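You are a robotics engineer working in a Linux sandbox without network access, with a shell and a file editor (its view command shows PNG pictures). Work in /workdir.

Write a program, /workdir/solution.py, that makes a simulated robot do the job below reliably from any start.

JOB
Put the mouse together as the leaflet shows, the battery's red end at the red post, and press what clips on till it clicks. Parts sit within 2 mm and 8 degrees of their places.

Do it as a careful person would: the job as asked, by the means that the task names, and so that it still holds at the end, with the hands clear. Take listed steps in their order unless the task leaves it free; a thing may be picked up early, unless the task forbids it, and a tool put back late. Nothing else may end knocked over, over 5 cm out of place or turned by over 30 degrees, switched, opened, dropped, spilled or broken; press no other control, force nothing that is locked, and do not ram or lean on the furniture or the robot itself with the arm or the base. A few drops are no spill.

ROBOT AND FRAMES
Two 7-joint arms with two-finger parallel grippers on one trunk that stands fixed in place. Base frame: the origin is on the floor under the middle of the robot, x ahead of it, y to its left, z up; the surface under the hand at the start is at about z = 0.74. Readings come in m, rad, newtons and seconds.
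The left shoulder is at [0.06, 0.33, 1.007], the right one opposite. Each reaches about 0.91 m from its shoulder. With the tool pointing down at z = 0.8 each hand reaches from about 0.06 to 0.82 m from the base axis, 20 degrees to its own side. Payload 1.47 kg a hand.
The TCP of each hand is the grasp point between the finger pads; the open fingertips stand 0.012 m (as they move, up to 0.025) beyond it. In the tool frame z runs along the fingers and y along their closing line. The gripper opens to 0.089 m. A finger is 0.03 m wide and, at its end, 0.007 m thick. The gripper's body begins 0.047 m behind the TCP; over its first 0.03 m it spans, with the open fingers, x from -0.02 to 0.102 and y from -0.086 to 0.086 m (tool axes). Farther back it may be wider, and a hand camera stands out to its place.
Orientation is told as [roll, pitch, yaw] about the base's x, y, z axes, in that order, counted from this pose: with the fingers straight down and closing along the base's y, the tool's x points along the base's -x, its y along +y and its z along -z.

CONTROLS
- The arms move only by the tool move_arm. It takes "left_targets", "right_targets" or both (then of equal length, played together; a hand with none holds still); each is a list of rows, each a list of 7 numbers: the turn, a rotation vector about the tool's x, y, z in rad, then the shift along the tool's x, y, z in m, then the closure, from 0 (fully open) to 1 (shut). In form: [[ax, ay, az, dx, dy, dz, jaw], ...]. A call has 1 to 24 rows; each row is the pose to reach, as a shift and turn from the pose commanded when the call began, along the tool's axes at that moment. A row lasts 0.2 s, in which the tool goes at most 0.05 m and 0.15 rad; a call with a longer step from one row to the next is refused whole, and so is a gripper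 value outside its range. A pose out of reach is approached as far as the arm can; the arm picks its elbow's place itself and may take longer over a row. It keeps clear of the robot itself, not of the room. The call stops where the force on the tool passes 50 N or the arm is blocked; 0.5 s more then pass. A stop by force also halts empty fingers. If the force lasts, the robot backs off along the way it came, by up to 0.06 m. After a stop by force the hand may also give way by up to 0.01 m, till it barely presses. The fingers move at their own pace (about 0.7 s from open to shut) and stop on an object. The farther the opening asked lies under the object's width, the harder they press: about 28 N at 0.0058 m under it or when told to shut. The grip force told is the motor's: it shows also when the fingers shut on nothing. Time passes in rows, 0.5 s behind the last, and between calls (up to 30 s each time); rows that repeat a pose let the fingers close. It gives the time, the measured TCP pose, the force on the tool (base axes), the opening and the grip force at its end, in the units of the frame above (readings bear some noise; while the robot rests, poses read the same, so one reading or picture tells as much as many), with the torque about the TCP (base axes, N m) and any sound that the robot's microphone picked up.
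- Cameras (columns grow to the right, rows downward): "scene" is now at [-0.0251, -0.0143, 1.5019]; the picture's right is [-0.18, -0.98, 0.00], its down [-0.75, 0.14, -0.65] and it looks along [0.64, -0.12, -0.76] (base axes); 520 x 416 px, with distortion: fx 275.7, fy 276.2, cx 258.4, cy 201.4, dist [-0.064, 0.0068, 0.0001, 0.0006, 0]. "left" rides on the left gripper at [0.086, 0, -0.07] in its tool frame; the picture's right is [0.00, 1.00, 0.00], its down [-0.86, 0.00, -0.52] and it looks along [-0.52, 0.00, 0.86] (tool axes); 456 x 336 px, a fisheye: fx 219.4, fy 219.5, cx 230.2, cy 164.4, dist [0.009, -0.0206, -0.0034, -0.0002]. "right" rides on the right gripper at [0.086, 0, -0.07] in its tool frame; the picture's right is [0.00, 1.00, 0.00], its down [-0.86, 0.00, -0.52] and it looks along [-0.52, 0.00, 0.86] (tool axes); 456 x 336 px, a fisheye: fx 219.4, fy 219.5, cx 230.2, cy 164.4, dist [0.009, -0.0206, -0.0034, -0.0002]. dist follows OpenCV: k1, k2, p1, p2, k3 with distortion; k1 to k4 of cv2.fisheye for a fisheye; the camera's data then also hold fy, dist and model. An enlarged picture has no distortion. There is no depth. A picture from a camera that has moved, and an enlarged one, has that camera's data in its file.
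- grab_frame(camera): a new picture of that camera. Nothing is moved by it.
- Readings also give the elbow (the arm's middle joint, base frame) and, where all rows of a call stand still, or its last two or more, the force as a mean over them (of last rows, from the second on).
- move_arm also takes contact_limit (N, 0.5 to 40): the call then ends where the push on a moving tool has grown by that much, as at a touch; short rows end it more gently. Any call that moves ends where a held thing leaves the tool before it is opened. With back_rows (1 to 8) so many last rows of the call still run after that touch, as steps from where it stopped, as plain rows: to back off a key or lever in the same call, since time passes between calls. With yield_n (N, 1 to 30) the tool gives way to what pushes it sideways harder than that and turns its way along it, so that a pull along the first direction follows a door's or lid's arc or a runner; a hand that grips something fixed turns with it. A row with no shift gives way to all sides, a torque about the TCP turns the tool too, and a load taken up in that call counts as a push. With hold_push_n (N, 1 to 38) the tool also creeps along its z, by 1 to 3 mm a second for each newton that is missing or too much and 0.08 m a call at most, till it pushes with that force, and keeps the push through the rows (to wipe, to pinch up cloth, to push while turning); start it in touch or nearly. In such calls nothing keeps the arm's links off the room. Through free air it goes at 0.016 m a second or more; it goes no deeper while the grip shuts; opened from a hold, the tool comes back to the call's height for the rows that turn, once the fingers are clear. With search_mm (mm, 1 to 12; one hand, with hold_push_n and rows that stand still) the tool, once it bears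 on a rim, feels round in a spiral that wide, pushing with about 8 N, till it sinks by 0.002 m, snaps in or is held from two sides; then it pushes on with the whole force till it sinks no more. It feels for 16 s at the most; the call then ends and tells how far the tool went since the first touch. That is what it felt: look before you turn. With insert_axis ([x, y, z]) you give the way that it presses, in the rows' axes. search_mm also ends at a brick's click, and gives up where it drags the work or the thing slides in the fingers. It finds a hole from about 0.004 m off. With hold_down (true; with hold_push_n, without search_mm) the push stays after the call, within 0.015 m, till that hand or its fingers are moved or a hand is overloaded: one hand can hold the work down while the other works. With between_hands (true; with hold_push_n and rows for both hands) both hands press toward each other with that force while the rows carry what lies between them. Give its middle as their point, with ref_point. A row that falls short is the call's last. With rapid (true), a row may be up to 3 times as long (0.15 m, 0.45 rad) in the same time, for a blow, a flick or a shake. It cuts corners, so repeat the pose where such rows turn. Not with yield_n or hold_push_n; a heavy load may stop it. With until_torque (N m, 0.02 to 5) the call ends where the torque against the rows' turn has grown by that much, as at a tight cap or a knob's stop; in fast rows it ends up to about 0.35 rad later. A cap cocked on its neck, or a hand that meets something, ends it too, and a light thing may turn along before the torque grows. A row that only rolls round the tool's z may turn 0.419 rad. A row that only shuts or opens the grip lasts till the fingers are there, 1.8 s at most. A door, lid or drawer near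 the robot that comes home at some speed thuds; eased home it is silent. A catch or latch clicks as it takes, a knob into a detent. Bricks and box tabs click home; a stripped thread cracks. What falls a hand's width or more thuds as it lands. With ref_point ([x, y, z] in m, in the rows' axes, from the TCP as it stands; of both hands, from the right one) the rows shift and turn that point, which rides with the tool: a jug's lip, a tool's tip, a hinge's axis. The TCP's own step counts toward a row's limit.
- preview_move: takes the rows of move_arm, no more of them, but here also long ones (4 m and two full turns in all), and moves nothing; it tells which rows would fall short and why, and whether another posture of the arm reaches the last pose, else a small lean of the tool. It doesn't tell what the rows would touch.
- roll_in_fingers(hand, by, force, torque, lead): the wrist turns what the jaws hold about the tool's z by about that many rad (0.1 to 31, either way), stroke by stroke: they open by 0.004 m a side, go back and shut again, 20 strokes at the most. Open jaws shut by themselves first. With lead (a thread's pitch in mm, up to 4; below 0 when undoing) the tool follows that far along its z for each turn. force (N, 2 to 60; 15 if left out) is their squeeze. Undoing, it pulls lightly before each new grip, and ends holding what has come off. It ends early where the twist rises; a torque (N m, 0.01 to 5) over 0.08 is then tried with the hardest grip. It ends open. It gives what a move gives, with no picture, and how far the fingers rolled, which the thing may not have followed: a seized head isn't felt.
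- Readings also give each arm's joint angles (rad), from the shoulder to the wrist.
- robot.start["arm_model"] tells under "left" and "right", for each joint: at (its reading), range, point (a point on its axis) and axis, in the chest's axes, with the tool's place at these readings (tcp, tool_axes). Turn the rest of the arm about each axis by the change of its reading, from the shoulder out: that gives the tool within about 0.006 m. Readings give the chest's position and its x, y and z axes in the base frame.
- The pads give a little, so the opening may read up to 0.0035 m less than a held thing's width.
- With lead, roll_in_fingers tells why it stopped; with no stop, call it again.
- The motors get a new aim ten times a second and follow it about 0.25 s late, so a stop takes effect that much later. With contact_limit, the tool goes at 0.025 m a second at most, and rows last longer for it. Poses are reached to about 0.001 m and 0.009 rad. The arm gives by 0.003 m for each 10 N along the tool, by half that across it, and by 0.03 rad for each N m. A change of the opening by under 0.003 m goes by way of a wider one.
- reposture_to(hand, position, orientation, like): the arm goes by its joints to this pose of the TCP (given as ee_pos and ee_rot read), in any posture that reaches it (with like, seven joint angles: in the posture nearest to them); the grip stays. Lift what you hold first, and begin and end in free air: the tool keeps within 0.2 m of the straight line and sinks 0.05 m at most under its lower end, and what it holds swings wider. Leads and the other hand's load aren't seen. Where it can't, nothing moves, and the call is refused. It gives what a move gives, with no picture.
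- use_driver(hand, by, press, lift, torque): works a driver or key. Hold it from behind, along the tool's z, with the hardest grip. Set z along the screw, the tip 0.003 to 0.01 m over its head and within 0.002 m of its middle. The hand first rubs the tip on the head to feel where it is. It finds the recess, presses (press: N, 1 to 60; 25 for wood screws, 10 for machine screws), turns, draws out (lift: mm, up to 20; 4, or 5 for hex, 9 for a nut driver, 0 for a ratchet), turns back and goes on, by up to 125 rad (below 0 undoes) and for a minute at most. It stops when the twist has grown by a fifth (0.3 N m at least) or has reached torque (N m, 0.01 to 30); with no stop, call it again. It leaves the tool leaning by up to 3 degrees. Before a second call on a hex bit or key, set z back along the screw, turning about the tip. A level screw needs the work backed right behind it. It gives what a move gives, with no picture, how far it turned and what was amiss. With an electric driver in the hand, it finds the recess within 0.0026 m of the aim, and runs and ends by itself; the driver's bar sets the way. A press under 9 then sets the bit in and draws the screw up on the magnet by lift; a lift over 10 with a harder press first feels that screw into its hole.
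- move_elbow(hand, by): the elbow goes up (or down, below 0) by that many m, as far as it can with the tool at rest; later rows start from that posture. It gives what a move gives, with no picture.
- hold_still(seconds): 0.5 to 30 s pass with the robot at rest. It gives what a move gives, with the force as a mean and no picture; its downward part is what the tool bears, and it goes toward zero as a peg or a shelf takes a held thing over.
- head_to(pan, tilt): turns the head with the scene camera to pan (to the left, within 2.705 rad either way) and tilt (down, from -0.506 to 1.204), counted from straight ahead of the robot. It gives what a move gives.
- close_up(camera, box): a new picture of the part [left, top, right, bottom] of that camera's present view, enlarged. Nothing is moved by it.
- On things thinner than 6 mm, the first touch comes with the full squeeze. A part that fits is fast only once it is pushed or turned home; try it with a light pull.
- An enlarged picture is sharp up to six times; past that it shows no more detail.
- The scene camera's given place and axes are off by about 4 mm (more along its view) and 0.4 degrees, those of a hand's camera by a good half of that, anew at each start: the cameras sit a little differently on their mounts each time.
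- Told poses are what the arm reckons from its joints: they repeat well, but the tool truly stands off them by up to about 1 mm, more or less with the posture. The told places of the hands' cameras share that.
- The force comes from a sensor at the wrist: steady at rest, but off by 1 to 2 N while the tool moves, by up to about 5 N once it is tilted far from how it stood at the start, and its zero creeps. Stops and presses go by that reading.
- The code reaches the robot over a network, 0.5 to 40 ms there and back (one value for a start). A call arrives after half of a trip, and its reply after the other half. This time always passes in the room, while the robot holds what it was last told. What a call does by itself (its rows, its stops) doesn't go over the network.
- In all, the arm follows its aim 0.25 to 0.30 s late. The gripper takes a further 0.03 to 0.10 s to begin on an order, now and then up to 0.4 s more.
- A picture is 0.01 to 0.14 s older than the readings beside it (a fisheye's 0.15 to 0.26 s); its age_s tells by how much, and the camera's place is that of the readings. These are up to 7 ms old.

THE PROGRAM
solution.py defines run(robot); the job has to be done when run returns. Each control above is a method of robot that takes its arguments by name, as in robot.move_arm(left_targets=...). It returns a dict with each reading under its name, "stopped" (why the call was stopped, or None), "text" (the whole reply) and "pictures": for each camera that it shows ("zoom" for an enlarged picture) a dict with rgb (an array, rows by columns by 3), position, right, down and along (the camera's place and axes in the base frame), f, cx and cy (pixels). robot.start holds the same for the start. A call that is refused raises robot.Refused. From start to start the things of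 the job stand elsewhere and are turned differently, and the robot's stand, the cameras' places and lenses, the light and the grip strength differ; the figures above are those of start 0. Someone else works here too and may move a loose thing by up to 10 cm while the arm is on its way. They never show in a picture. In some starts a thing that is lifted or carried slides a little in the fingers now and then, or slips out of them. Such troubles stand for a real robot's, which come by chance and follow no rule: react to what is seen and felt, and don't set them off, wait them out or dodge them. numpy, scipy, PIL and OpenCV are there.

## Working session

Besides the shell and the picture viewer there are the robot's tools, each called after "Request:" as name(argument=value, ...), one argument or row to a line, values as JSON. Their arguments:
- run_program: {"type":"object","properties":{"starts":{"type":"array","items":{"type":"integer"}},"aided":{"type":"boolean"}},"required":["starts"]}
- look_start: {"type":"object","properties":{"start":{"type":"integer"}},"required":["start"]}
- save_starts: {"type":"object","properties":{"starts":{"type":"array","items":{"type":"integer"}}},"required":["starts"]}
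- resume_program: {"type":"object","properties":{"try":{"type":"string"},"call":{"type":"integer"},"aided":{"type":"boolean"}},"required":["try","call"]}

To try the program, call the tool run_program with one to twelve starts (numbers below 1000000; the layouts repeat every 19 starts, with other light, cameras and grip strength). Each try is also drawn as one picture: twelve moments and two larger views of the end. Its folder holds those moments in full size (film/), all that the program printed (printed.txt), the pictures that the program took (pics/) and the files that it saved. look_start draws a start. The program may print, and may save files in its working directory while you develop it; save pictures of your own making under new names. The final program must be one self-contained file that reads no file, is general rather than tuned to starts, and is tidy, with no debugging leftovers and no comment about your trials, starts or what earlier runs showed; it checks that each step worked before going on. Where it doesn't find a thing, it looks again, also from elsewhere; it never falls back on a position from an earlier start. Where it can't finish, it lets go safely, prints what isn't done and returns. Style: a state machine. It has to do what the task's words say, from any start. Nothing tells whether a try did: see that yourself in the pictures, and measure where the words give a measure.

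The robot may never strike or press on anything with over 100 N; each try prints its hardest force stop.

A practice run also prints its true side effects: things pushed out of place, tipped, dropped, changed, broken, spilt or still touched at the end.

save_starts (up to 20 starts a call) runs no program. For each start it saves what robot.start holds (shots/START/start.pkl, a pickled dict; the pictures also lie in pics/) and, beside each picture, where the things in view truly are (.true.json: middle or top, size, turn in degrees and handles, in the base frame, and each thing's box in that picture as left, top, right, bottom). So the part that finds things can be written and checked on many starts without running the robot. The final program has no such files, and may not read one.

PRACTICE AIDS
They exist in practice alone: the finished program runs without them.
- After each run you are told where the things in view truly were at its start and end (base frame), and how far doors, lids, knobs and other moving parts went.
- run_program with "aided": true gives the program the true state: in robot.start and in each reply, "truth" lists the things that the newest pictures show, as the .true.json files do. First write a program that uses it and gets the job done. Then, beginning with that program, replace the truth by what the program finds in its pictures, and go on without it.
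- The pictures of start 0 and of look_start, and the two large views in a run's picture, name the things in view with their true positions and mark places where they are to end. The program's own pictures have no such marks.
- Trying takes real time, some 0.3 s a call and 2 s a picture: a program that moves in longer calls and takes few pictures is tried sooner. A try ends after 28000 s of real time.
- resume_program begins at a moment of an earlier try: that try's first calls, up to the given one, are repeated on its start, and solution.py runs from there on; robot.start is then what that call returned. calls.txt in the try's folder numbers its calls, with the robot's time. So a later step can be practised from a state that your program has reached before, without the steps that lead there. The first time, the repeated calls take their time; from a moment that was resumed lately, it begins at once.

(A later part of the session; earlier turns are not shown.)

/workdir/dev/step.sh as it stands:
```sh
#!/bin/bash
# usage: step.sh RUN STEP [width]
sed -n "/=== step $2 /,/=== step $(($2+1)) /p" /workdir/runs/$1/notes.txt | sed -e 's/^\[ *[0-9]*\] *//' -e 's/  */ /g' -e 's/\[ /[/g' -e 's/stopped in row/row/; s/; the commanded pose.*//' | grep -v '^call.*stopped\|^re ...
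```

```bash
cd /workdir && cat src/h_hands.py; cat src/b_models.py
```

```text
# ---------------------------------------------------------------- taking and placing

GIVE = 0.5  # of the arm, in millimetres to the newton

Load = collections.namedtuple('Load', 'arm part held width source')


class Hands:
    """Takes parts, carries them, lets them go and presses on them."""

    def __init__(self, rig, pilot, eyes):
        self.rig, self.pilot, self.eyes = rig, pilot, eyes
        self.load, self.missed = None, []  # what is held, and the widths of the pinches that failed since the last that held

    @property
    def holding(self):
        load = self.load
        return load is not None and (load.width + load.arm.jaw) / 2 < load.arm.opening < load.width + 2.5

    def sight(self, arm, thing, pose, play, axes=np.eye(3), point=None, half=None):
        """Corrects a pose that is nearly known by one picture from where the hand is."""
        kind, screens = thing.kind, self.pilot.world.screens(thing)
        point = apply(pose, kind.mesh.centre) if point is None else point
        view = self.eyes.hand_view(arm, point, half or kind.mesh.radius + 10)
        near, far = (judge(kind, fit(kind.mesh, pose, [view], play, reaches, screens, kind.paints, axes), [view], screens)
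                     for reaches in ((6, 4, 3, 3), (20, 14, 10, 6, 4, 3, 3)))
        return far if far.score > near.score + 0.3 else near

    def take(self, part, transfer):
        arm, kind, world = transfer.arm, part.kind, self.pilot.world
        goal = transfer.source @ transfer.held
        standoff = max(tip_of(transfer.width) - apply(inverse(transfer.held), kind.mesh.hull)[:, 2].min(), 5) + 3
        arm.jaw = transfer.width + 2 * transfer.gaps[0]
        self.pilot.travel(arm, arm.within_reach(moved(goal @ shift(z=-standoff - HOVER / 2), HOVER / 2 * EZ), 4), rest=5)
        seen = self.sight(arm, part, transfer.source, (1, 1, 0.2, 0.003, 0.003, 0.03))
        if seen.score < -1:
            raise Failure(f'the {kind.name} is not where it was seen')
        part.pose, goal = seen.pose, seen.pose @ transfer.held
        arm.go(goal @ shift(z=-standoff - 2), stride=8, rest=2)
        for _ in range(3):
            if not arm.run([goal], stride=2.5, rest=1, contact_limit=4.) or (inverse(arm.pose) @ goal)[2, 3] < 1.5:
                break
            arm.go(arm.aim @ shift(z=-3), rest=2)
        else:
            raise Failure(f'the fingers met something on their way to the {kind.name}')
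        corners = apply(goal, finger_corners(transfer.width))
        if (corners[:, 2] - world.floor(corners)).min() < 0.9:
            arm.run([moved(goal, -2.5 * EZ)], stride=0.6, contact_limit=2.)
        else:
            arm.settle(goal, within=0.45)
        arm.jaw = max(transfer.width - kind.squeeze, 0)
        stopped = arm.run([arm.aim], rest=2)
        if stopped or not transfer.width - 1.2 - 0.35 * kind.squeeze < arm.opening < transfer.width + 1.5:
            self.missed.append(transfer.width)
            raise Failure(f'the fingers shut to {arm.opening:.1f} mm on the {kind.name}, not to {transfer.width:.1f} mm')
        self.missed.clear()
        slip = (inverse(goal) @ arm.pose)[:3, 3]
        self.load, part.pose = Load(arm, part, transfer.held @ shift(slip[0], 0, slip[2]), arm.opening, part.pose), None
        arm.go(moved(arm.aim, 8 * EZ), stride=4)
        arm.go(arm.within_reach(moved(arm.aim, HOVER * EZ), 4), stride=15)

    def hover(self, target, entry):
        arm, part, held = self.load[:3]
        hull = apply(inverse(held), part.kind.mesh.hull)
        self.pilot.travel(arm, arm.within_reach(moved(target @ held, (entry + HOVER) * EZ), 4), [(hull.min(0), hull.max(0))], 5)
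        if not self.holding:
            raise Failure(f'the {part.kind.name} has slipped out of the fingers')

    def carry(self, target, site):
        """Brings the load over its target and looks at both; the target as it then appears."""
        arm, part, held = self.load[:3]
        self.hover(target, site.entry)
        seen = self.sight(arm, part, arm.pose @ inverse(held), (0.4, 0.2, 0.6, 0.01, 0.05, 0.01), arm.pose[:3, :3])
        self.load = self.load._replace(held=inverse(seen.pose) @ arm.pose)
        if angle_of(inverse(held) @ self.load.held) > 15 * DEG:
            raise Failure(f'the {part.kind.name} has turned in the fingers')
        if site.support is None:
            return target
        part.pose = seen.pose
        support = self.sight(arm, site.support, site.support.pose, (0.7, 0.7, 0.2, 1e-3, 1e-3, 0.004),
                             point=apply(target, part.kind.mesh.centre), half=40)
        part.pose = None
        return support.pose @ inverse(site.support.pose) @ target

    def lower(self, target, site, lift):
        """Lowers the load on to a target that is so far above its rest, feeling for the way in; how high it stays."""
        arm, _, held = self.load[:3]
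        goal, aside, clicks = target @ held, 0.15 * site.aside, self.rig.clicks
        arm.go(moved(goal, (20 if site.aside.any() else max(site.entry - lift, 0) + 3) * EZ + site.aside), stride=8, rest=2)
        free = arm.force
        if site.aside.any():
            arm.run([moved(goal, 2.5 * EZ + site.aside), moved(goal, 2.5 * EZ + aside)], stride=1.5, contact_limit=3.)
            if arm.pose[2, 3] > goal[2, 3] + site.entry:
                return arm.pose[2, 3] - goal[2, 3]
        for k in range(7):
            arm.run([moved(goal, aside - 0.8 * (lift < 0.5) * EZ)], stride=1, rest=2, contact_limit=4. + min(k, 3))
            left, push = arm.pose[2, 3] - goal[2, 3], arm.force - free
            entered = left + lift < site.entry - 1.5
            if left < 0.9 or not self.holding or self.rig.clicks != clicks or entered and (k or not site.snug):
                break
            if np.linalg.norm(push[:2]) > max(0.3 * push[2], 1.2):
                aside = aside + 0.5 * unit(push * [1, 1, 0])
            elif not entered:
                aside = rot(EZ * 2.4 * k) @ EX * (0.6 + 0.15 * k)
                arm.go(moved(goal, aside + (left + 1.5) * EZ), rest=1)
        return left

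    def push(self, arm, bottom, forces):
        """Pushes down toward a height, each time harder, until something clicks."""
        clicks, start = self.rig.clicks, arm.aim
        for force in forces:
            if self.rig.clicks == clicks:
                arm.run([moved(start, (bottom - start[2, 3] - GIVE * force) * EZ)], stride=1, contact_limit=float(force))

    def release(self, gap):
        """Takes the push off the load, opens the fingers a little and draws them back."""
        arm, part, held, width, _ = self.load
        part.pose, self.load = arm.pose @ inverse(held), None
        arm.go(arm.pose, rest=1)
        arm.set_jaw(width + 0.5 + 2 * gap, rest=3)
        self.withdraw(arm)

    @staticmethod
    def withdraw(arm):
        """Draws a hand back along its fingers or, where the arm cannot do that, upward."""
        clear = arm.within_reach(moved(arm.aim @ shift(z=-HOVER), HOVER / 2 * EZ), 4)
        if arm.run([arm.aim @ shift(z=-10)], stride=4) or arm.run([clear], stride=12):
            arm.go(arm.within_reach(moved(arm.aim, HOVER * EZ), 30), stride=8)

    def put_back(self):
        """Returns the load to where it was taken from."""
        arm, source = self.load.arm, self.load.source
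        arm.go(arm.within_reach(moved(arm.aim, 15 * EZ), 4), stride=4)
        self.hover(source, 0)
        arm.go(moved(source @ self.load.held, 10 * EZ), stride=8)
        arm.run([source @ self.load.held], stride=1, rest=1, contact_limit=3.)
        self.release(1.5)

    def shove(self, part, shove):
        """Pushes a part along the floor with shut fingers."""
        arm, way = shove.arm, unit(shove.sweep)
        arm.jaw = 0
        self.pilot.travel(arm, moved(shove.start, HOVER * EZ), rest=2)
        arm.go(moved(shove.start, 12 * EZ), stride=8, rest=2)
        arm.run([moved(shove.start, -0.7 * EZ)], stride=2, rest=1, contact_limit=3.)
        arm.run([moved(arm.aim, shove.sweep + 2 * way)], stride=2, rest=2, contact_limit=8.)
        part.pose = shove.outcome
        arm.go(moved(arm.aim, 3 * EZ - way), arm.within_reach(moved(arm.aim, HOVER * EZ - way), 4), stride=8)

    def clear(self, arm, clipped):
        """Gets a hand free after a step has failed; what is clipped on already is let go where it is."""
        self.rig.call('hold_still', seconds=1.)
        if self.holding:
            return self.release(1.) if clipped else self.put_back()
        if self.load:
            part, fallen = self.load.part, arm.pose @ inverse(self.load.held)
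            part.pose, self.load = moved(fallen, -self.pilot.world.gap_under(part.kind, fallen) * EZ), None
        arm.aim = arm.pose
        if arm.opening > arm.jaw + 1:
            arm.set_jaw(arm.opening + 4, rest=3)
        if arm.pose[2, 3] < self.pilot.world.station[2, 3] + CRUISE:
            self.withdraw(arm)

    def press(self, part, seat, spot, forces):
        """Presses a part into its seat with shut fingers, whose tips are to be over the spot's frame, unless it is covered."""
        def height(tool, kind, pose):
            return clear_behind(apply(inverse(tool) @ pose, kind.cloud), finger_boxes(0, 0), -tool[2, :3])

        options = []
        for arm, heading, lean in itertools.product(self.rig.arms, (0, np.pi), (0, 8, 16, 24)):
            leaning = rot(lean * DEG * np.cross(unit((spot[:3, 3] - arm.shoulder) * [1, 1, 0]), EZ))
            tool = frame(leaning @ spot[:3, :3] @ tool_axes(heading), spot[:3, 3]) @ shift(z=-tip_of(0))
            goal = moved(tool, height(tool, part.kind, seat) * EZ)
            cost = Planner.reach_costs(arm, [goal])[0] + lean / 8 + 0.5 * (arm is not self.pilot.out)
            if np.isfinite(cost) and all(height(goal, thing.kind, thing.pose) < 2 for thing in self.pilot.world.mouse):
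                options.append((cost, arm, goal))
        if options:
            _, arm, goal = min(options, key=lambda option: option[0])
            arm.jaw = 0
            self.pilot.travel(arm, arm.within_reach(moved(goal, HOVER * EZ), 4), rest=2)
            arm.go(moved(goal, (max(height(goal, part.kind, part.pose), 0) + 3) * EZ), stride=10, rest=2)
            self.push(arm, goal[2, 3] - 1, forces)
            self.withdraw(arm)


# ---------------------------------------------------------------- the parts

# A paint is a range of log(red / green), log(blue / green) and log(brightness against the mat).
PAINTS = {
    'pink': ((0.50, 0.95), (0.03, 0.35), (-1.0, 0.8)),
    'red': ((0.80, 1.60), (-0.45, 0.00), (-0.8, 0.8)),
    'blue': ((-0.90, -0.25), (0.40, 1.00), (-0.9, 0.7)),
    'yellow': ((0.12, 0.35), (-1.90, -1.00), (-0.6, 0.8)),
    'brass': ((-0.08, 0.35), (-1.40, -0.50), (-0.8, 0.8)),
    'green': ((-0.90, -0.48), (-0.60, -0.32), (-0.7, 0.3)),
    'grey': ((-0.05, 0.04), (-0.01, 0.07), (-0.7, 0.3)),
    'white': ((-0.06, 0.05), (-0.18, 0.01), (-0.35, 0.8)),
    'black': ((-0.12, 0.10), (-0.16, 0.12), (-3.0, -0.9)),
}
UPRIGHT = [(0, 0, -1)]
ON_EDGE = turn(EX, 90 * DEG)

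# A way to set a part down: the side that is down when it is let go and when it has come to rest, and the cost.  So that
# a finger can reach below the part, it may be set at the rim of the mat, with one of its ledges outward, a margin inside.
Laying = collections.namedtuple('Laying', 'down rest cost ledges margin', defaults=(0., (), 1.5))
STANDING = Laying(-EZ, -EZ, ledges=(EX, EY))
# A way to hold a part: the line along which the fingers close, the points that each can bear on, and the cost.
Pinch = collections.namedtuple('Pinch', 'axis faces cost', defaults=(0.,))


def standing_up(*sides):
    """Layings for a part that stands up by itself when it is let go with one of these sides down."""
    return [STANDING] + [Laying(unit(side), -EZ, 1.5) for side in sides]


class Kind:
    """A sort of thing: its shape and paints, where fingers can pinch it and which sides it rests on.

    The squeeze is how far under its width the fingers are told to shut; a tapering part springs out of a hard grip.
    """

    def __init__(self, name, surfaces, loops=(), bulk=(), paints=(), pinches=(), downs=UPRIGHT, axis=EZ, folds=1,
                 flip=None, marks=(), layings=(STANDING,), spacing=1., squeeze=6.5):
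        self.name, self.surfaces, self.mesh, self.pinches = name, surfaces, Mesh(surfaces, loops), pinches
        self.paints, self.marks, self.layings, self.squeeze = paints, marks, layings, squeeze
        self.cloud = Mesh([*surfaces, *bulk]).cloud(spacing)
        self.sparse = self.cloud[np.unique(np.round(self.cloud * 5 / self.mesh.radius), axis=0, return_index=True)[1]]
        self.sparse = np.vstack([self.sparse, self.mesh.hull])
        self.walls = ConvexHull(self.sparse).equations
        self.downs, self.axis, self.round = unit(downs), axis, folds > 2
        self.symmetries = [turn(axis, 2 * np.pi * k / folds) for k in range(folds)]
        if flip is not None:
            self.symmetries += [pose @ turn(flip, np.pi) for pose in self.symmetries]

    def folds_about(self, down):
        """How often the thing looks the same in a full turn about the vertical while this side is down."""
        return sum(np.linalg.norm(same[:3, :3] @ down - down) < 0.01 for same in self.symmetries)

    def side_down(self, pose):
        """Of the sides that the thing can rest on, the one that is most nearly down in a pose."""
        return min((same[:3, :3] @ down for same in self.symmetries for down in self.downs), key=lambda down: pose[2, :3] @ down)

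    def nearest(self, pose, to):
        """The pose that looks the same as this one and is turned least from the other."""
        if self.round:
            pose = min((pose @ same for same in self.symmetries), key=lambda p: angle_of(inverse(to) @ p))
            return frame(rot(turn_between(to[:3, :3] @ self.axis, pose[:3, :3] @ self.axis)) @ to[:3, :3], pose[:3, 3])
        return min((pose @ same for same in self.symmetries), key=lambda p: angle_of(inverse(to) @ p))

    def levelled(self, pose):
        """The pose of a round part, rolled so that its first pinch is level."""
        axis = pose[:3, :3] @ self.axis
        if not self.round or abs(axis[2]) > 0.99:
            return pose
        across, level = pose[:3, :3] @ next(way.axis for way in self.pinches if way.axis @ self.axis == 0), np.cross(axis, EZ)
        return pose @ turn(self.axis, np.arctan2(np.cross(across, level) @ axis, across @ level))

    def apart(self, pose, other):
        """Distance between the middles and angle between the attitudes of two poses."""
        pose = self.nearest(pose, other)
        middles = apply(pose, self.mesh.centre), apply(other, self.mesh.centre)
        return np.linalg.norm(middles[0] - middles[1]), angle_of(inverse(other) @ pose)

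    def alike(self, pose, other):
        distance, angle = self.apart(pose, other)
        return distance < 0.3 * self.mesh.radius and angle < 20 * DEG

    def depth(self, points):
        """How deep points, given in the thing's frame, lie inside its hull."""
        return -(points @ self.walls[:, :3].T + self.walls[:, 3]).max(1)


def pinch(axis, x, y, z):
    """The two faces of a box across an axis, as points; a single number stands for plus and minus that."""
    spans = [span if np.ndim(span) else (-span, span) for span in (x, y, z)]
    lines = [np.linspace(low, high, 1 + int(min(np.ceil(high - low), 12))) for low, high in spans]
    return Pinch(axis, [np.array(list(itertools.product(*[[spans[k][end]] if axis[k] else lines[k] for k in range(3)])))
                        for end in (0, 1)])


def turned(profile, paints=0, x=0., y=0., count=24, pose=None):
    return loft([ring(circle(radius, x, y, count), z) for radius, z in profile], paints, pose=pose)


def rounded(half_x, half_y, corner, profile):
    return loft([ring(oblong(half_x - inset, half_y - inset, corner=corner - inset / 2), z) for inset, z in profile])


def arc(a, b, power, start, end, count):
    angles = np.linspace(start, end, count)
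    rays = np.c_[np.cos(angles), np.sin(angles)]
    return rays * [a, b] * (np.abs(rays) ** power).sum(1, keepdims=True) ** (-1 / power)


def pocket(shape):
    return loft([ring(shape(grown), z) for grown, z in ((1.3, 3.5), (1.3, 9), (1, 9), (0.73, 9), (0, 8.27), (0, 4))],
                [UNSEEN, UNSEEN, 0, 0, 0], caps=(UNSEEN, 0))


def fork(x, y, paint=0):
    prong = np.array([[5, 11.5], [5, 16.3], [3.16, 16.3], [1.83, 14.2], [1.83, 11.5]])
    return [block(x - 5, x + 5, y - 1.53, y + 1.53, 0, 11.5, paint)] + [
        prism(prong * [side, 1] + [x, 0], -y - 1.53, -y + 1.53, paint, ON_EDGE) for side in (1, -1)]


def make_base():
    plate, sole = (arc(a, b, 2.78, 0, 2 * np.pi, 65)[:-1] for a, b in ((56.2, 25.2), (59.9, 29)))
    nose = np.array([[51, 17], [51, 19.3], [55, 17], [58, 12.8], [60, 4], [57, 4]])
    surfaces = [block(4.1, 6.6, -4, 4, 9, 15.9), block(-49.25, -47.2, -4, 4, 9, 14.35),
                prism(nose, -7.2, 7.2, UNSEEN, ON_EDGE), prism(sole, 0, 3.4, UNSEEN),
                pocket(lambda e: oblong(25.6 + e, 7.4 + e, -21.5)), pocket(lambda e: oblong(6.26 + e, 8.26 + e, 17)),
                pocket(lambda e: oblong(6.26 + e, 2.5 + e, -29, 14))]
    for side in (1, -1):
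        surfaces += [block(-25, 25, side * 29.56, side * 37.4, 0, 3.35), block(side * 60.6, side * 68.43, -11, 11, 0, 3.35),
                     turned([(2.2, 9), (2.2, 17.95), (1.2, 19.1)], 0, 14.5, side * 15, 16),
                     pocket(lambda e: circle(6.26 + e, -5, side * 17))]
    bulk = [prism(plate, 4, 9), prism(sole, 0, 4), prism(nose, -7.2, 7.2, pose=ON_EDGE)]
    return Kind('base', surfaces, [ring(plate, 9)], bulk)


def make_circuit_board():
    surfaces = [prism(np.array([[-21, -21], [7, -21], [21, -14], [21, 14], [7, 21], [-21, 21]]), 0, 1.55)]
    loops = [ring(oblong(4, 5.45, -12.1), 1.55)]
    for side in (1, -1):
        surfaces += fork(10, side * 5.3, 1) + [loft([
            ring(oblong(6.63 + grown, 3.12 + grown, 3.95, side * 13.03), z)
            for grown, z in ((1.55, 1.55), (1.55, 4.6), (0.82, 4.6), (0, 3.78), (0, 1.56))], 1)]
        loops.append(ring(circle(2.5, -14.6, side * 15, 24), 1.55))
    return Kind('circuit board', surfaces, loops, paints=['green'], downs=UPRIGHT + [(-0.5, 0, 1)],
                layings=standing_up((-1.3, 0, -1), (1.3, 0, -1)),
                pinches=[pinch(EY, (5, 15), 6.83, (2, 13)), pinch(EY, (-21, 7), 21, (0, 1.55))])


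def make_cover(colour, side):
    share = np.linspace(0, 1, 13)
    stations = 8.55 + 49.4 * np.sin(share * 0.45 * np.pi) / np.sin(0.45 * np.pi)
    sizes = CubicSpline(np.linspace(0, 1, 5), [(29, 31.8), (28.06, 27.2), (25.07, 21.53), (19.63, 15.78), (12.76, 9.4)])
    rings = []
    for x, size in zip(stations, sizes(share)):
        walls = [arc(a, b, 2.62, 0, np.arctan2((1 - (7.65 / a) ** 2.62) ** (1 / 2.62), 7.65 / a), 10)
                 for a, b in (size, size - 1.88)]
        rings.append(np.c_[np.full(20, x), np.vstack([walls[0], walls[1][::-1]])] * [1, side, 1])
    tube = turned([(2.35, 7.2), (2.35, 6.7), (3.62, 6.7), (3.62, 25)], 1, 14.5, side * 15, 16)
    rear, nose = rings[0][:10], rings[-1]
    aslant = [Pinch(rot(EZ * -side * yaw * DEG) @ EX, [rear[side * rear[:, 1] > least], nose[side * nose[:, 1] < most]])
              for yaw, least, most in ((4, 25, 13), (18, 27.5, 9.5), (21, 27.5, 9.5))]
    by_corners = Pinch(rot(EY * 29 * DEG) @ EX, [rear[side * rear[:, 1] < 12.5], nose[nose[:, 2] < 2.5]], 8.)
    by_feet = Pinch(unit((0, side * 21.35, -31.5)), [rear[:1], rear[-1:]])
    by_tube = pinch(EX, (10.9, 18.1), (side * 15, side * 15), (6.7, 20))
    on_side, on_tube, on_back = unit(np.array([(-0.07, -0.986, -0.154), (-0.141, -0.428, -0.893), (0.23, 0.77, 0.6)]) * [1, side, 1])
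    toppling = [Laying(np.array([0, side * np.cos(roll * DEG), np.sin(roll * DEG)]), rest, cost)
                for roll, rest, cost in ((150, on_side, 3), (143, on_side, 6), (-74, on_tube, 3), (-68, on_tube, 6))]
    return Kind(f'{colour} cover', [loft(rings, [[0] * 10 + [1] * 9 + [0]]), tube], paints=[colour, 'black'],
                pinches=[Pinch(EX, [rings[0], nose]), *aslant, by_corners, by_feet, by_tube], downs=[on_side, on_tube, on_back],
                layings=[Laying(on_side, on_side), Laying(on_tube, on_tube, 0., [-EX], -1.8), *toppling], squeeze=3.2)


def make_palm_shell():
    rings = []
    for x in 8.4 - 68.26 * np.sin(np.linspace(0, np.pi / 2, 14)):
        u = x / 60
        a = 29.08 * (1 - abs(u) ** 2.71) ** (1 / 2.71)
        b = (32.86 - 6.31 * u - 0.57 * u * u) * (1 - abs(u) ** 2.16) ** (1 / 2.16)
        walls = arc(a, b, 2.62, 0, np.pi, 21), arc(max(a - 1.9, 1), max(b - 1.9, 0.5), 2.62, np.pi, 0, 21)
        rings.append(np.c_[np.full(42, x), np.vstack(walls)])
    return Kind('palm shell', [loft(rings, [[0] * 21 + [1] * 20 + [0]])], paints=['pink', 'black'],
                pinches=[pinch(EY, (-18, 8), 29, (0, 8))], downs=UPRIGHT + [(-0.1, 0, 1), EX],
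                layings=standing_up((1, 0, -1), (-2.5, 0, -1)))


ALL_SIDES = UPRIGHT + [EX, EY, EZ]
BASE = make_base()
RECEIVER = Kind('receiver', [block(-6, 6, -2.1, 2.1, 0, 9.9, 1),
                             rounded(7, 3.05, 1.1, [(0.8, 9.9), (0, 10.7), (0, 16.2), (0.8, 17)])],
                paints=['blue'], downs=UPRIGHT + [(1, 0, -0.09), (0, 1, -0.09), EZ], folds=2,
                pinches=[pinch(EY, 6, 3.05, (10.7, 16.2)), pinch(EX, 7, 2, (10.7, 16.2)), pinch(EZ, 6, 2.1, (0, 17))])
BATTERY = Kind('battery', [turned([(6.95, -24.75), (6.95, 12.2), (6.95, 23.3), (2.5, 23.3), (2.5, 24.75)], [0, 1, 2, 2],
                                  pose=turn(EY, 90 * DEG))],
               paints=['black', 'red'], axis=EX, folds=12, pinches=[pinch(EY, (-24, 23), 6.95, 0), pinch(EX, 24.75, 1.5, 1.5)])
WEIGHT = Kind('weight', [turned([(5.3, -8.5), (6, -7.8), (6, 7.8), (5.3, 8.5)])], paints=['brass'],
              downs=UPRIGHT + [EY], folds=12, flip=EX, pinches=[pinch(EX, 6, 0, 7.8), pinch(EZ, 3.5, 3.5, 8.5)])
LENS = Kind('lens', [block(-6, 6, -8, 8, 0, 4.1), block(-3.4, 3.4, -4.95, 4.95, 4.1, 13.4)], paints=['yellow'],
            downs=UPRIGHT + [(1, 0, 0.28), (0, 1, 0.33), EZ], folds=2, layings=standing_up((0.6, 0, -1), (0, 0.6, -1)),
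            pinches=[pinch(EY, 3.4, 4.95, (4.1, 13.4)), pinch(EX, 3.4, 4.95, (4.1, 13.4)),
                     pinch(EY, 6, 8, (0, 4.1)), pinch(EX, 6, 8, (0, 4.1)), pinch(EZ, 3.4, 4.95, (0, 13.4))])
CIRCUIT_BOARD = make_circuit_board()
SWITCH = Kind('microswitch', [block(-6.35, 6.35, -2.85, 2.85, 0, 9), block(-1.3, 1.3, -0.7, 0.7, 9, 9.5)],
              paints=['red'], marks=[((0, 0, 9.3), (0, 0, 1), 'white')], downs=ALL_SIDES, folds=2,
              pinches=[pinch(axis, 6.35, 2.85, (0, 9)) for axis in (EX, EY, EZ)])
WHEEL = Kind('scroll wheel', [turned([(9.4, -3.3), (9.8, -2.9), (10, -2.35), (10, 2.35), (9.8, 2.9), (9.4, 3.3)], count=36, pose=ON_EDGE),
                              turned([(1.5, -6.9), (1.5, 6.9)], 1, count=12, pose=ON_EDGE)],
             [apply(ON_EDGE, ring(circle(7.9), z)) for z in (3.3, -3.3)],
             paints=['grey'], downs=UPRIGHT + [(0, 1, -0.45)], axis=EY, folds=12, flip=EZ,
             pinches=[Pinch(EY, [apply(ON_EDGE, ring(circle(9.3), z)) for z in (3.3, -3.3)]), pinch(EX, 10, 2.7, 0)])
BUTTON = Kind('speed button', [rounded(6.55, 7.25, 2.1, [(0, 0), (0, 7.2), (0.4, 7.6), (0, 8), (0, 23.05), (1.05, 24.1)])],
              [ring(oblong(4.4, 5.9), 0)], paints=['white'], downs=ALL_SIDES, folds=2,
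              pinches=[pinch(EY, 4.5, 7.25, (0, 23)), pinch(EX, 6.55, 5.2, (0, 23)), pinch(EZ, 5, 6, (0, 24.1))])
PINK_COVER, GREY_COVER, PALM_SHELL = make_cover('pink', 1), make_cover('grey', -1), make_palm_shell()

# The project board carries the base in its middle, with the nose along x, and a few stands.
MAT = (-300, 300, -175, 115)
MAT_HEIGHT, BASKET_HEIGHT, SHIRT_HEIGHT = 11., 49., 82.
BASKETS = [(-616, -319, -206, 36), (319, 616, -206, 36)]
TABLE_END = 660.
LEAFLET_WIDTH, LEAFLET_LENGTH, LEAFLET_SLOPE = 422., 302., 62 * DEG
PROJECT_BOARD = Kind('project board', [block(*MAT, -MAT_HEIGHT, 0)], spacing=100)
LEAFLET = Mesh([block(-LEAFLET_WIDTH / 2, LEAFLET_WIDTH / 2, 0, LEAFLET_LENGTH, -5, 0)])
LEAFLET_LEAN = shift(z=2.4 - MAT_HEIGHT) @ turn(EX, LEAFLET_SLOPE)
STAND_PIN = Kind('stand pin', [turned([(3.9, 0), (3.9, 6.6), (2.1, 6.6), (2.1, 11.9), (1.1, 13)], count=16)], folds=12)
RAIL = Kind('rail', [block(-2, 2, -17, 17, 0, 8)])
BAR = Kind('bar', [block(-14, 14, -1.3, 1.3, 0, 3)])
STANDS = [(STAND_PIN, shift(194.6, 45)), (STAND_PIN, shift(194.6, -5)), (RAIL, shift(-142, -95)), (RAIL, shift(-118, -95)),
          (BAR, shift(-212, 74.7)), (BAR, shift(-212, 57.3)), (Kind('holder', [block(-14.8, 14.8, -9, 9, 0, 5)]), shift(-125, 70)),
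          (Kind('wheel stand', fork(0, 5.3) + fork(0, -5.3)), shift(125, 65))]
ON_STANDS = {CIRCUIT_BOARD: shift(-130, -95, 8), WHEEL: shift(125, 65, 13)}
STATION = Mesh([block(*MAT, -MAT_HEIGHT, 0)] + [(apply(pose, points), triangles, paint) for kind, pose in [(BASE, shift())] + STANDS
                                               for points, triangles, paint in kind.surfaces])
```

```bash
cd /workdir && dev/step.sh 038_start44 10 180 | head -90; cat dev/grips.py | head -50
```

```text
=== step 10 pink cover call 760
located pink cover {2: 3.3} [270.79 47.71 -12.46] e[89.9 -5.5 74. ] gap 0.18
plan r>mat[-0.1 -1. -0.2] c26.9 w50.5 lean 10/19 gaps [2.0, 3.0] lift 0
sight 10 take pink cover score 4.1 shift [0.01 0.23 0.02] turn [-0.02 -0. -0.04] open 54.4
free 778 miss [-0.09 -0.26 -0.34] F [0. -0. 0.5] 4.0 floor 0.3
touch 779 miss [-0.09 -0.26 2.16] F [0.2 -0.1 1.2] 2.0 floor 0.4
!!! carry: right arm: row 4 (right hand): the held thing left the tool
located pink cover {2: 2.8} [253.86 36.49 -12.55] e[81.1 -4. 63.7] gap 0.00
plan r>mat[-0.1 -1. -0.2] c26.4 w50.5 lean 9/9 gaps [3.0, 3.0] lift 0
sight 10 take pink cover score 4.5 shift [-0.37 0.14 0.07] turn [-0.03 -0.08 0.07] open 56.5
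free 805 miss [-0.46 -0.07 -0.02] F [0.2 -0.1 0.3] 4.0 floor 1.2
touch 806 miss [-0.56 0.03 1.68] F [0.5 0. 1.1] 2.0 floor 0.4
!!! take: right arm: row 2 (right hand): the held thing left the tool
located pink cover {2: 2.7} [254.23 38.74 -12.55] e[81.1 -4. 61.9] gap 0.00
plan r>mat[-0.1 -1. -0.2] c26.7 w50.5 lean 11/11 gaps [3.0, 3.0] lift 0
sight 10 take pink cover score 3.4 shift [-0.19 -0.09 0.04] turn [-0.03 -0.07 0.06] open 56.7
free 833 miss [0.41 0.16 0.05] F [0.3 -0.2 0.4] 4.0 floor 1.2
touch 834 miss [0.31 0.26 1.75] F [0.3 -0.1 1. ] 2.0 floor 0.5
!!! take: right arm: row 2 (right hand): the held thing left the tool
located pink cover {2: 2.5} [251.49 42.39 -12.55] e[81.1 -4. 56.1] gap 0.00
plan r>mat[-0.1 -1. -0.2] c27.0 w50.5 lean 21/21 gaps [3.0, 3.0] lift 0
sight 10 take pink cover score 3.3 shift [0.05 -0.13 0.04] turn [-0. -0.03 0.09] open 56.7
free 859 miss [0.53 0.29 -0.11] F [0.5 -0.4 0.4] 4.0 floor 1.2
touch 860 miss [0.13 0.09 1.79] F [-0.2 -0.2 1. ] 2.0 floor 0.7
sight 10 carry pink cover score 3.3 shift [-0.02 -0.01 0.01] turn [0.18 -1.12 -0.13] open 50.0
free 872 miss [-0.16 0.67 0.87] F [0.4 0. 2.9] 4.0 floor 0.9
located pink cover {2: 2.8} [-19.73 -106.3 -12.55] e[81.1 -4. -34. ] gap 0.00
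plan r>rim[-0.1 -0.4 -0.9] c19.5 w50.5 lean 71/17 gaps [3.0, 1.4] lift 0
sight 10 take pink cover score 3.9 shift [0.02 0.09 0.06] turn [0. -0. 0.11] open 56.7
free 899 miss [0.65 0.05 -0.23] F [-0.2 -0.1 0.7] 4.0 floor 0.3
touch 900 miss [0.55 -0.15 2.27] F [0.2 0. 1.1] 2.0 floor 0.3
!!! take: right arm: row 2 (right hand): the held thing left the tool
located pink cover {2: 3.7} [-16.09 -106.93 -12.55] e[81.1 -4. -35.1] gap 0.00
plan r>rim[-0.1 -0.4 -0.9] c19.5 w50.5 lean 71/17 gaps [3.0, 1.4] lift 0
sight 10 take pink cover score 3.9 shift [0.04 -0.13 0.04] turn [0. -0. 0.08] open 56.7
free 928 miss [-0.12 -0.58 0.39] F [0.1 -0.4 0.7] 4.0 floor 1.0
touch 929 miss [-0.73 -0.19 2.19] F [0.2 -0.5 0.8] 2.0 floor 0.4
!!! take: right arm: row 2 (right hand): the held thing left the tool
located pink cover {2: 3.5} [-14.63 -108.31 -12.55] e[81.1 -4. -35.1] gap 0.00
plan r>rim[-0.1 -0.4 -0.9] c21.3 w50.5 lean 61/9 gaps [3.0, 0.7] lift 0
sight 10 take pink cover score 3.8 shift [-0.15 -0.04 0.05] turn [-0.01 0.02 0.06] open 56.7
free 957 miss [-0.05 -0.2 -0.02] F [0.2 -0.2 0.9] 4.0 floor 1.2
touch 958 miss [-0.15 -0.2 2.08] F [0. -0.2 1.1] 2.0 floor 0.8
!!! take: right arm: row 2 (right hand): the held thing left the tool
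located pink cover {2: 3.4} [-12.71 -110.2 -12.55] e[81.1 -4. -35. ] gap 0.00
shove right [7. 12.12 0. ] z [-0. 0. -1.] y [0.5 0.87 0. ]
free 981 miss [-0.22 -0.04 0.09] F [0.4 -0.3 0.8] 3.0 floor 2.4
free 982 miss [0.19 -0.04 0.39] F [0.4 -0.1 0.7] 8.0 floor 2.7
located pink cover {2: 3.2} [-6.04 -97.56 -12.55] e[81.1 -4. -38.2] gap 0.00
plan r>rim[-0.1 -0.4 -0.9] c19.5 w50.5 lean 71/17 gaps [3.0, 1.4] lift 0
sight 10 take pink cover score 3.8 shift [-0.34 -0.25 -0.02] turn [0.01 0.02 0. ] open 56.5
free 1003 miss [-0.28 -0.02 -0.25] F [-0.09 -0.8 1.6 ] 4.0 floor 0.4
touch 1004 miss [-0.28 -0.02 2.25] F [0.1 0.2 1.4] 2.0 floor 0.4
sight 10 carry pink cover score 1.2 shift [-0.09 -0.04 0.02] turn [-0.96 -0.42 0.67] open 48.7
sight 10 carry project board score 0.1 shift [0. -0.17 0. ] turn [-0. 0. 0.08] open 48.7
free 1019 miss [-0.07 0.89 1.82] F [1. -0.59 3.3 ] 4.0 floor 2.1
located pink cover {2: 3.3} [-90.47 -184.34 -11.9 ] e[24.4 -7.4 87. ] gap 0.00
plan l>SEAT c9.3 w53.3 lean 45/20 gaps [3.0, 1.0] lift 6
sight 10 take pink cover score 3.8 shift [0.03 0.54 -0. ] turn [0.02 -0.04 0.1 ] open 60.1
free 1043 miss [-0.12 0.56 0.12] F [-0.1 -0.3 -0.2] 4.0 floor 3.4
sight 10 carry pink cover score 3.5 shift [-0.11 0.04 0.04] turn [0.19 0.61 -0.02] open 53.1
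sight 10 carry base score 1.2 shift [-0.28 0.7 -0.05] turn [-0. 0. 0.16] open 53.1
free 1057 miss [-0.07 0.2 0.03] F [0.3 -0.6 -0.2] 4.0 floor 14.1 finger 1.9 base [57.6 7.2 13.3] box2
inspected {2: 3.3} [-0.74 -0.12 1.24] [0.03 0.05 -0.39]
call 1088 heard 'snap'
free 1088 miss [-0.08 -0.11 1.77] F [1.01 -0.99 3.9 ] 5.0 floor 31.2
inspected {2: 3.4} [-0.69 0.26 0.18] [0.14 -0.14 -0.06]
=== step 11 grey cover call 1103
# outcome of each planned transfer: grips.py RUNPREFIX... 
import sys,glob,re,collections
T=collections.defaultdict(lambda:collections.defaultdict(str))
for pre in sys.argv[2:]:
  for d in sorted(glob.glob(f'/workdir/runs/{pre}*')):
    s=d.split('start')[1]; cur=None; side=''
    def close(o):
        global cur
        if cur: T[cur][s]+=o
        cur=None
    for l in open(d+'/notes.txt'):
        l=l[7:].strip()
        if l.startswith('=== step'): close('.'); name=' '.join(l.split()[3:-2]) or 'x'
        elif l.startswith('located') and name in l:
            close('.'); e=[float(x) for x in re.search(r'e\[(.*?)\]',l).group(1).split()]; side='%d'%(round(abs(e[0])/20)*20)
        elif l.startswith('plan'):
            close('.'); m=re.match(r'plan .>([A-Za-z]+).* w([\d.]+) lean (\d+)/',l)
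            if re.search(sys.argv[1],name): cur=(name.split()[-1],'roll'+side,'w'+m.group(2),'lean<20' if int(m.group(3))<20 else 'lean>20',m.group(1))
        elif l.startswith('!!!'):
            close('S' if 'shut to' in l else 'L' if l.startswith('!!! take') and 'left the tool' in l else 'C' if 'carry' in l[:12] else 'P' if 'place' in l[:12] else 'n' if 'not where' in l else 'K' if 'check' in l[:12] else 'x')
for k in sorted(T):
    a=''.join(T[k].values()); print(*k,'%d/%d'%(a.count('.'),len(a)),' '.join(s+':'+o for s,o in T[k].items() if o.strip('.')))
```

```bash
cd /workdir && cat src/g_planner.py
```

```text
# ---------------------------------------------------------------- planning the grips

OFFSETS = np.arange(-22., 22.5)  # of the fingers, sideways from the middle of what they pinch
DEPTHS = np.arange(0, 13, 0.5)  # of the fingers, beyond the least that holds
LEAST_OVERLAP = 1.7
# Room kept round the fingers, how far each stands off the part while open, and what it costs to have no more.
MARGINS = ((2.5, 3., 0.), (1.6, 2., 0.3), (1., 1.4, 0.8), (0.6, 1., 1.6), (0.25, 0.7, 3.), (-0.3, 0.5, 6.))
HAND_MARGIN = 4.
HOVER = 30.
MAT_ROWS = np.arange(-135, 61, 10)
TRANSFER_COST = 3.
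STEEPEST_LEAN = 76 * DEG

Grip = collections.namedtuple('Grip', 'pose width costs')
Stance = collections.namedtuple('Stance', 'site pose grip costs margins reach')
Transfer = collections.namedtuple('Transfer', 'arm held width source target site gaps cost')
Shove = collections.namedtuple('Shove', 'arm start sweep outcome')


class Site:
    """A place for a part: the poses in which it can be let go there and is taken again, each with a cost.

    The site is on a support.  A part starts into it at the entry height over its pose at rest; till then it keeps aside.
    """

    def __init__(self, arrivals=(), departures=(), rest=None, support=None, entry=5., aside=np.zeros(3), snug=False):
        self.arrivals, self.departures, self.rest = arrivals, departures, rest
        self.support, self.entry, self.aside, self.snug = support, entry, aside, snug


def depth_limits(points, boxes, margin):
    """For each offset, how far the boxes can go along z before a point comes within the margin of them."""
    limits = np.full(len(OFFSETS), np.inf)
    x, y, z = points.T
    for low, high in boxes:
        middle, half = (low[0] + high[0]) / 2, (high[0] - low[0]) / 2 + margin
        near = (y > low[1] - margin) & (y < high[1] + margin) & (z < high[2] + margin + DEPTHS[-1])
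        near &= np.abs(x - middle) < half + OFFSETS[-1]
        if near.any():
            lowest = np.full(2001, np.inf)
            np.minimum.at(lowest, np.round((x[near] - middle) * 10).astype(int) + 1000, z[near])
            lowest = minimum_filter1d(lowest, 2 * int(half * 10) + 1)
            limits = np.minimum(limits, lowest[(OFFSETS * 10).astype(int) + 1000] - high[2] - margin)
    return limits


def clear_behind(points, boxes, way):
    """How far back against a way some boxes must be for all the points to lie ahead of them."""
    crossings = np.sort((boxes[:, None] - points[:, None]) / np.where(np.abs(way) < 1e-9, 1e-9, way), axis=2)
    entry, leave = crossings[:, :, 0].max(2), crossings[:, :, 1].min(2)
    return leave[entry < leave].max(initial=-np.inf)


@functools.cache
def grips_of(kind):
    """For each way to pinch a part and each direction to come from: what each offset and depth of the fingers costs."""
    grips, symmetries = [], np.array(kind.symmetries)[:, :3, :3]
    for (axis, faces, cost), angle, side in itertools.product(kind.pinches, np.arange(36) * 10 * DEG, (1, -1)):
        along = rot(axis * angle) @ unit(np.cross(axis, EX if abs(axis[2]) > 0.9 else np.cross(axis, EZ)))
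        pose = frame(np.c_[np.cross(side * axis, along), side * axis, along], np.mean([face.mean(0) for face in faces], 0))
        local = [apply(inverse(pose), face) for face in faces]
        width = abs(local[0][:, 1].mean() - local[1][:, 1].mean())
        if any(abs(grip.width - width) < 0.01 and np.abs(symmetries @ grip.pose[:3, :3] - pose[:3, :3]).max((1, 2)).min() < 0.01
               for grip in grips):
            continue
        pad_end = max(face[:, 2].min() for face in local) + LEAST_OVERLAP + DEPTHS
        overlaps = [np.minimum(PAD_HALF - np.abs(face[:, 0] - OFFSETS[:, None, None]),
                               np.minimum(pad_end[:, None] - face[:, 2], face[:, 2] - pad_end[:, None] + PAD_LENGTH))
                    for face in local]
        overlap = np.minimum(*(face.max(2) for face in overlaps))
        covered = np.mean([np.clip(face / 2, 0, 1).mean(2) for face in overlaps], 0)
        costs = cost + 2.5 * np.exp(LEAST_OVERLAP - overlap) + 1.5 * (1 - covered) + 0.02 * np.abs(OFFSETS[:, None])
        pose = pose @ shift(z=pad_end[0] + PAD_SETBACK - tip_of(width))
        own, boxes = apply(inverse(pose), kind.cloud), hand_boxes(width)
        beside = np.concatenate([finger_boxes(width, width + 6), boxes[:4]])
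        limits = np.minimum(depth_limits(own[np.abs(own[:, 1]) > width / 2 + 0.8], beside, 0.7), depth_limits(own, boxes[4:], 3))
        costs[(overlap < LEAST_OVERLAP - 0.01) | (DEPTHS > limits[:, None])] = np.inf
        if np.isfinite(costs).any():
            grips.append(Grip(pose, width, costs))
    return grips


class Planner:
    """Finds the cheapest chain of transfers that brings a part from where it lies to a site."""

    def __init__(self, world, arms):
        self.world, self.arms = world, arms

    def floor_limits(self, tool, corners):
        """For each offset, how far some corners can go along the tool before they are on the mat or the table."""
        corners = apply(tool, corners)
        corners = corners[np.argsort(corners[:, 2])[:40]] + OFFSETS[:, None, None] * tool[:3, 0]
        to_mat = (self.world.station[2, 3] - corners[..., 2:]) / tool[2, 2]
        return ((self.world.floor(corners + to_mat * tool[:3, 2]) - corners[..., 2]) / tool[2, 2]).min(1)

    def clearance_costs(self, tool, grip, points):
        """What each offset and depth costs among the points, and which of the margins it leaves."""
        costs, margins = np.full(grip.costs.shape, np.inf), np.zeros(grip.costs.shape, int)
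        over_floor = (DEPTHS - self.floor_limits(tool, finger_corners(grip.width))[:, None]) * tool[2, 2]
        allowed = np.isfinite(grip.costs) & (over_floor > -0.6)
        if allowed.any():
            local, boxes = apply(inverse(tool), points), hand_boxes(grip.width + 4)
            limits = np.minimum(depth_limits(local, boxes, HAND_MARGIN),
                                self.floor_limits(tool, corners_of(boxes)) + HAND_MARGIN / tool[2, 2])
            allowed &= DEPTHS <= limits[:, None]
            local = local[(np.abs(local) < [42, grip.width / 2 + 20, 45]).all(1)]
            for k, (margin, gap, cost) in enumerate(MARGINS):
                if allowed.any():
                    limits = depth_limits(local, finger_boxes(grip.width - 0.6, grip.width + 2 * gap), margin)
                    free = allowed & (DEPTHS <= limits[:, None])
                    costs[free], margins[free] = cost + 0.7 * np.exp(-over_floor[free] / 0.7) - 6 * np.minimum(over_floor[free], 0), k
                    allowed &= ~free
        return costs, margins

    def stances(self, part, site, poses):
        """All the ways in which a hand can have a part in one of these poses, given with their costs."""
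        kind, grips, options = part.kind, grips_of(part.kind), []
        for (pose, cost), same in itertools.product(poses, kind.symmetries):
            pose = kind.levelled(pose) @ same
            for k, grip in enumerate(grips):
                tool = pose @ grip.pose
                if -tool[2, 2] > np.cos(STEEPEST_LEAN) and tool[2, 0] > -0.68 and abs(tool[2, 1]) < 0.55:
                    options.append((pose, cost, k, tool))
        if not options:
            return []
        reach = np.transpose([self.reach_costs(arm, [tool @ shift(z=4) for *_, tool in options]) for arm in self.arms])
        points = self.world.obstacles(apply(poses[0][0], kind.mesh.centre), part, kind.mesh.radius + 42, 330)
        found = []
        for (pose, cost, k, tool), arm_costs in zip(options, reach):
            if np.isfinite(arm_costs).any():
                costs, margins = self.clearance_costs(tool, grips[k], points)
                if np.isfinite(costs).any():
                    lean = np.arccos(min(-tool[2, 2], 1)) / (40 * DEG)
                    found.append(Stance(site, pose, k, costs + cost + 0.6 * lean ** 2 + 3 * abs(tool[2, 1]), margins, arm_costs))
        return found

    @staticmethod
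    def reach_costs(arm, poses):
        joints, reached = arm.solve(poses)
        slack = np.array([arm.slack(pose) for pose in poses])
        strain = 1.5 * np.exp(-np.maximum(slack, 0) / 15) + 0.03 * joints[:, 6] ** 2 + 0.2 * joints[:, 4] ** 2
        return np.where(reached & (slack > 5), strain, np.inf)

    def cheapest(self, kind, departures, arrivals, onward):
        """For each site that a part leaves, its cheapest transfers, where going on from a site costs so much."""
        grips, ends, found = grips_of(kind), collections.defaultdict(list), collections.defaultdict(list)
        for stance in arrivals:
            if stance.site in onward:
                ends[stance.grip].append(stance)
        for k, stances in ends.items():
            for a, arm in enumerate(self.arms):
                totals = np.array([stance.costs + stance.reach[a] + onward[stance.site] for stance in stances])
                which, least = totals.argmin(0), totals.min(0) + grips[k].costs + TRANSFER_COST
                for start in departures.get(k, ()):
                    costs = least + start.costs + start.reach[a]
                    cell = np.unravel_index(costs.argmin(), costs.shape)
                    if np.isfinite(costs[cell]):
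                        end = stances[which[cell]]
                        found[start.site].append(Transfer(
                            arm, grips[k].pose @ shift(OFFSETS[cell[0]], 0, DEPTHS[cell[1]]), grips[k].width, start.pose,
                            end.pose, end.site, [MARGINS[stance.margins[cell]][1] for stance in (start, end)], costs[cell]))
        return {site: sorted(transfers, key=lambda transfer: transfer.cost) for site, transfers in found.items()}

    def transfers(self, part, goals):
        """The first transfers of the chains that take a part to one of the goals, the cheapest chain first."""
        kind, here = part.kind, Site()
        departures, onward = collections.defaultdict(list), {goal: 0. for goal in goals}
        for stance in self.stances(part, here, [(part.pose, 0.)]):
            departures[stance.grip].append(stance)
        if not departures:
            return []
        arrivals = [stance for goal in goals for stance in self.stances(part, goal, goal.arrivals)]
        found = self.cheapest(kind, departures, arrivals, onward)
        least = min(((stance.costs + grips_of(kind)[stance.grip].costs).min() + stance.reach.min() for stance in arrivals), default=0)
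        for rounds, sites in enumerate((self.open_sites, self.rim_sites, self.other_sites), 2):
            if here in found and found[here][0].cost < least + rounds * (TRANSFER_COST + 1.5):
                break
            for site in sites(part):
                stances = self.stances(part, site, site.arrivals)
                arrivals += stances
                for stance in self.stances(part, site, site.departures) if site.departures else stances:
                    departures[stance.grip].append(stance)
            for _ in range(5):
                found = self.cheapest(kind, departures, arrivals, onward)
                onward.update({site: transfers[0].cost for site, transfers in found.items() if site is not here})
        return found.get(here, [])

    def clear_spots(self, part, rows, count):
        """Free places on the mat, on some rows along it, that are handy for both arms."""
        world = self.world
        grid = apply(world.station, list(itertools.product(np.arange(-240, 241, 10), rows, [0])))
        free = cKDTree(np.vstack([apply(thing.pose, thing.kind.sparse) for thing in world.things(part)])).query(grid)[0]
        merit = np.minimum(free, part.kind.mesh.radius + 45) - 0.15 * np.max(
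            [np.linalg.norm(grid - arm.shoulder, axis=1) for arm in self.arms], 0)
        spots = []
        for _ in range(count):
            spots.append(grid[merit.argmax()])
            merit[np.linalg.norm(grid - spots[-1], axis=1) < 100] = -np.inf
        return spots

    def on_mat(self, kind, spot, down, yaw):
        attitude = self.world.station[:3, :3] @ rot(EZ * yaw) @ rot(turn_between(down, -EZ))
        middle = spot - ((kind.mesh.hull - kind.mesh.centre) @ attitude[2]).min() * EZ
        return frame(attitude, middle - attitude @ kind.mesh.centre)

    def fits(self, part, pose):
        """Whether a part in this pose keeps clear of the other things."""
        points = np.vstack([apply(thing.pose, thing.kind.sparse) for thing in self.world.things(part)])
        return part.kind.depth(apply(inverse(pose), points[np.linalg.norm(points - pose[:3, 3], axis=1) < 90])).max(initial=-9) < -4

    def sites_at(self, part, spots, layings):
        kind = part.kind
        for spot, laying in itertools.product(spots, layings):
            for yaw in np.arange(12 // kind.folds_about(laying.down)) * 30 * DEG:
                pose, rest = (self.on_mat(kind, spot, side, yaw) for side in (laying.down, laying.rest))
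                if self.fits(part, pose):
                    yield Site([(pose, laying.cost)], [(rest, 0.)] if laying.cost else (), pose)

    def open_sites(self, part):
        """Sites within the mat at which a part can be set down to be taken again."""
        return self.sites_at(part, self.clear_spots(part, MAT_ROWS, 2), [laying for laying in part.kind.layings if not laying.cost])

    def other_sites(self, part):
        """Such sites with the other sides down that the part can rest on, and those where it topples over."""
        kind, pose, spots = part.kind, part.kind.levelled(part.pose), self.clear_spots(part, MAT_ROWS, 2)
        layings = [Laying(down, down) for down in kind.downs if all(down @ laying.down < 0.99 for laying in kind.layings)]
        if -pose[2, :3] @ kind.side_down(pose) < 0.99:
            layings.append(Laying(-pose[2, :3], kind.side_down(pose), 4.))
        toppling = [laying for laying in kind.layings if laying.cost and laying.rest @ kind.side_down(pose) < 0.5]
        yield from self.sites_at(part, spots, layings)
        yield from self.sites_at(part, [spots[0], *self.clear_spots(part, MAT_ROWS[:1], 2)], toppling)

    def rim_sites(self, part):
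        """Such sites at the mat's near rim."""
        kind, world = part.kind, self.world
        for spot, laying in itertools.product(self.clear_spots(part, [MAT[2] + 5], 3), kind.layings):
            for ledge in laying.ledges:
                rim = np.cross(ledge, laying.down)
                along = rot(turn_between(laying.down, -EZ)) @ rim
                pose = self.on_mat(kind, spot, laying.down, -np.arctan2(along[1], along[0]))
                points = apply(inverse(world.station) @ pose, kind.mesh.hull)
                pose = moved(pose, (MAT[2] + laying.margin - points[points[:, 2] < 1, 1].min()) * world.station[:3, 1])
                if self.fits(part, pose):
                    yield Site([(moved(pose, lift * EZ), 0.5 + 0.7 * lift) for lift in (0, 1, 2)], [(pose, 0.)], pose, world.board)

    def shove(self, part, skip):
        """A push that takes a part to where it is easier to grip, leaving out so many of the best; or None."""
        aims = [self.slid(part, rot(EZ * heading * DEG) @ self.world.station[:3, 0] * length)
                for heading, length in itertools.product(range(0, 360, 30), (14, 28, 50, 80))]
        aims = sorted((aim for aim in aims if aim), key=lambda aim: aim[0])
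        shoves = ((cost + paddle[0], Shove(*paddle[1:], sweep, outcome)) for cost, sweep, outcome in aims
                  if (paddle := self.paddle(part, sweep)))
        shoves = sorted(itertools.islice(shoves, 5), key=lambda entry: entry[0])
        return shoves[skip % len(shoves)][1] if shoves else None

    def slid(self, part, sweep):
        """How poorly a part would lie after sliding by the sweep, the sweep and that pose; None if it cannot slide so."""
        world, kind = self.world, part.kind
        others = world.obstacles(part.middle, part, far=200)
        steps = [moved(part.pose, share * sweep) for share in np.linspace(0, 1, 7)]
        nearness = [kind.depth(apply(inverse(pose), others)).max(initial=-60) for pose in steps]
        sunk = [(world.ground(points) > points[:, 2] + 1).mean() for points in (apply(pose, kind.sparse) for pose in steps)]
        if max(nearness) > max(nearness[0] + 0.5, -4) or max(sunk) > sunk[0] + 0.01:
            return None
        pose = kind.levelled(steps[-1])
        on_rim = np.ptp([world.floor(apply(pose, kind.sparse), grown) for grown in (-5, 5)]) > 0
        if not on_rim:
            pose = twisted(pose, turn_between(pose[:3, :3] @ kind.side_down(pose), -EZ), apply(pose, kind.mesh.centre))
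            pose = moved(pose, -world.gap_under(kind, pose) * EZ)
        costs = [(stance.costs + grips_of(kind)[stance.grip].costs).min() + stance.reach.min()
                 for stance in self.stances(part, None, [(pose, 0.)])]
        ease = np.log(1e-5 + np.exp(-np.array(costs)).sum())
        return 0.02 * np.linalg.norm(sweep) + 0.05 * max(nearness[-1], -50) + 5 * on_rim - ease, sweep, pose

    def paddle(self, part, sweep):
        """The cheapest way for shut fingers to push a part by the sweep: its cost, the arm and its first pose; or None."""
        world, way, cloud = self.world, unit(sweep), apply(part.pose, part.kind.cloud)
        others, fingers = world.obstacles(part.middle, part, 70), finger_boxes(0, 0)
        leans = [np.zeros(3)] + [rot(EZ * k * 45 * DEG) @ way * lean * DEG for k in range(8) for lean in (18, 34, 48)]
        tools = [frame(tool_axes(np.arctan2(way[1], way[0]) + heading * DEG, lean), part.middle)
                 for heading in (0, 60, 90, 120, 180, 240, 270, 300) for lean in leans]
        tools = [tool @ shift(z=-tip_of(0)) for tool in tools]
        awkward = [2 * (1 + tool[2, 2]) + 1.5 * (1 - abs(tool[:3, 1] @ way)) + 2 * abs(tool[2, 0]) for tool in tools]
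        costs = np.array([self.reach_costs(arm, tools) + awkward for arm in self.arms])
        low, high, best = cloud[:, 2].min(), cloud[:, 2].max(), (np.inf,)
        for a, k in zip(*np.unravel_index(np.argsort(costs, axis=None)[:60], costs.shape)):
            arm, corners = self.arms[a], apply(tools[k], finger_corners(0))
            edge = corners[corners[:, 2] < corners[:, 2].min() + 1].mean(0)
            for height in np.linspace(low + 3, high - 0.8, 7):
                cost = costs[a, k] + 3 * ((height - low) / (high - low)) ** 2
                if cost >= best[0]:
                    break
                tool = moved(tools[k], [*(part.middle - edge)[:2], height - corners[:, 2].min()])
                behind = clear_behind(apply(inverse(tool), cloud), fingers, way @ tool[:3, :3])
                start = moved(tool, -(behind + min(2, high - height)) * way) if behind > -np.inf else None
                if start is not None:
                    poses = [moved(start, HOVER * EZ)] + [moved(start, share * (sweep + 2 * way)) for share in np.linspace(0, 1, 5)]
                    if all(arm.slack(pose) > 4 and world.room(pose, arm.boxes(pose, 0), others) > 1 for pose in poses):
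                        best = cost, arm, start
        return best if best[0] < np.inf else None
```

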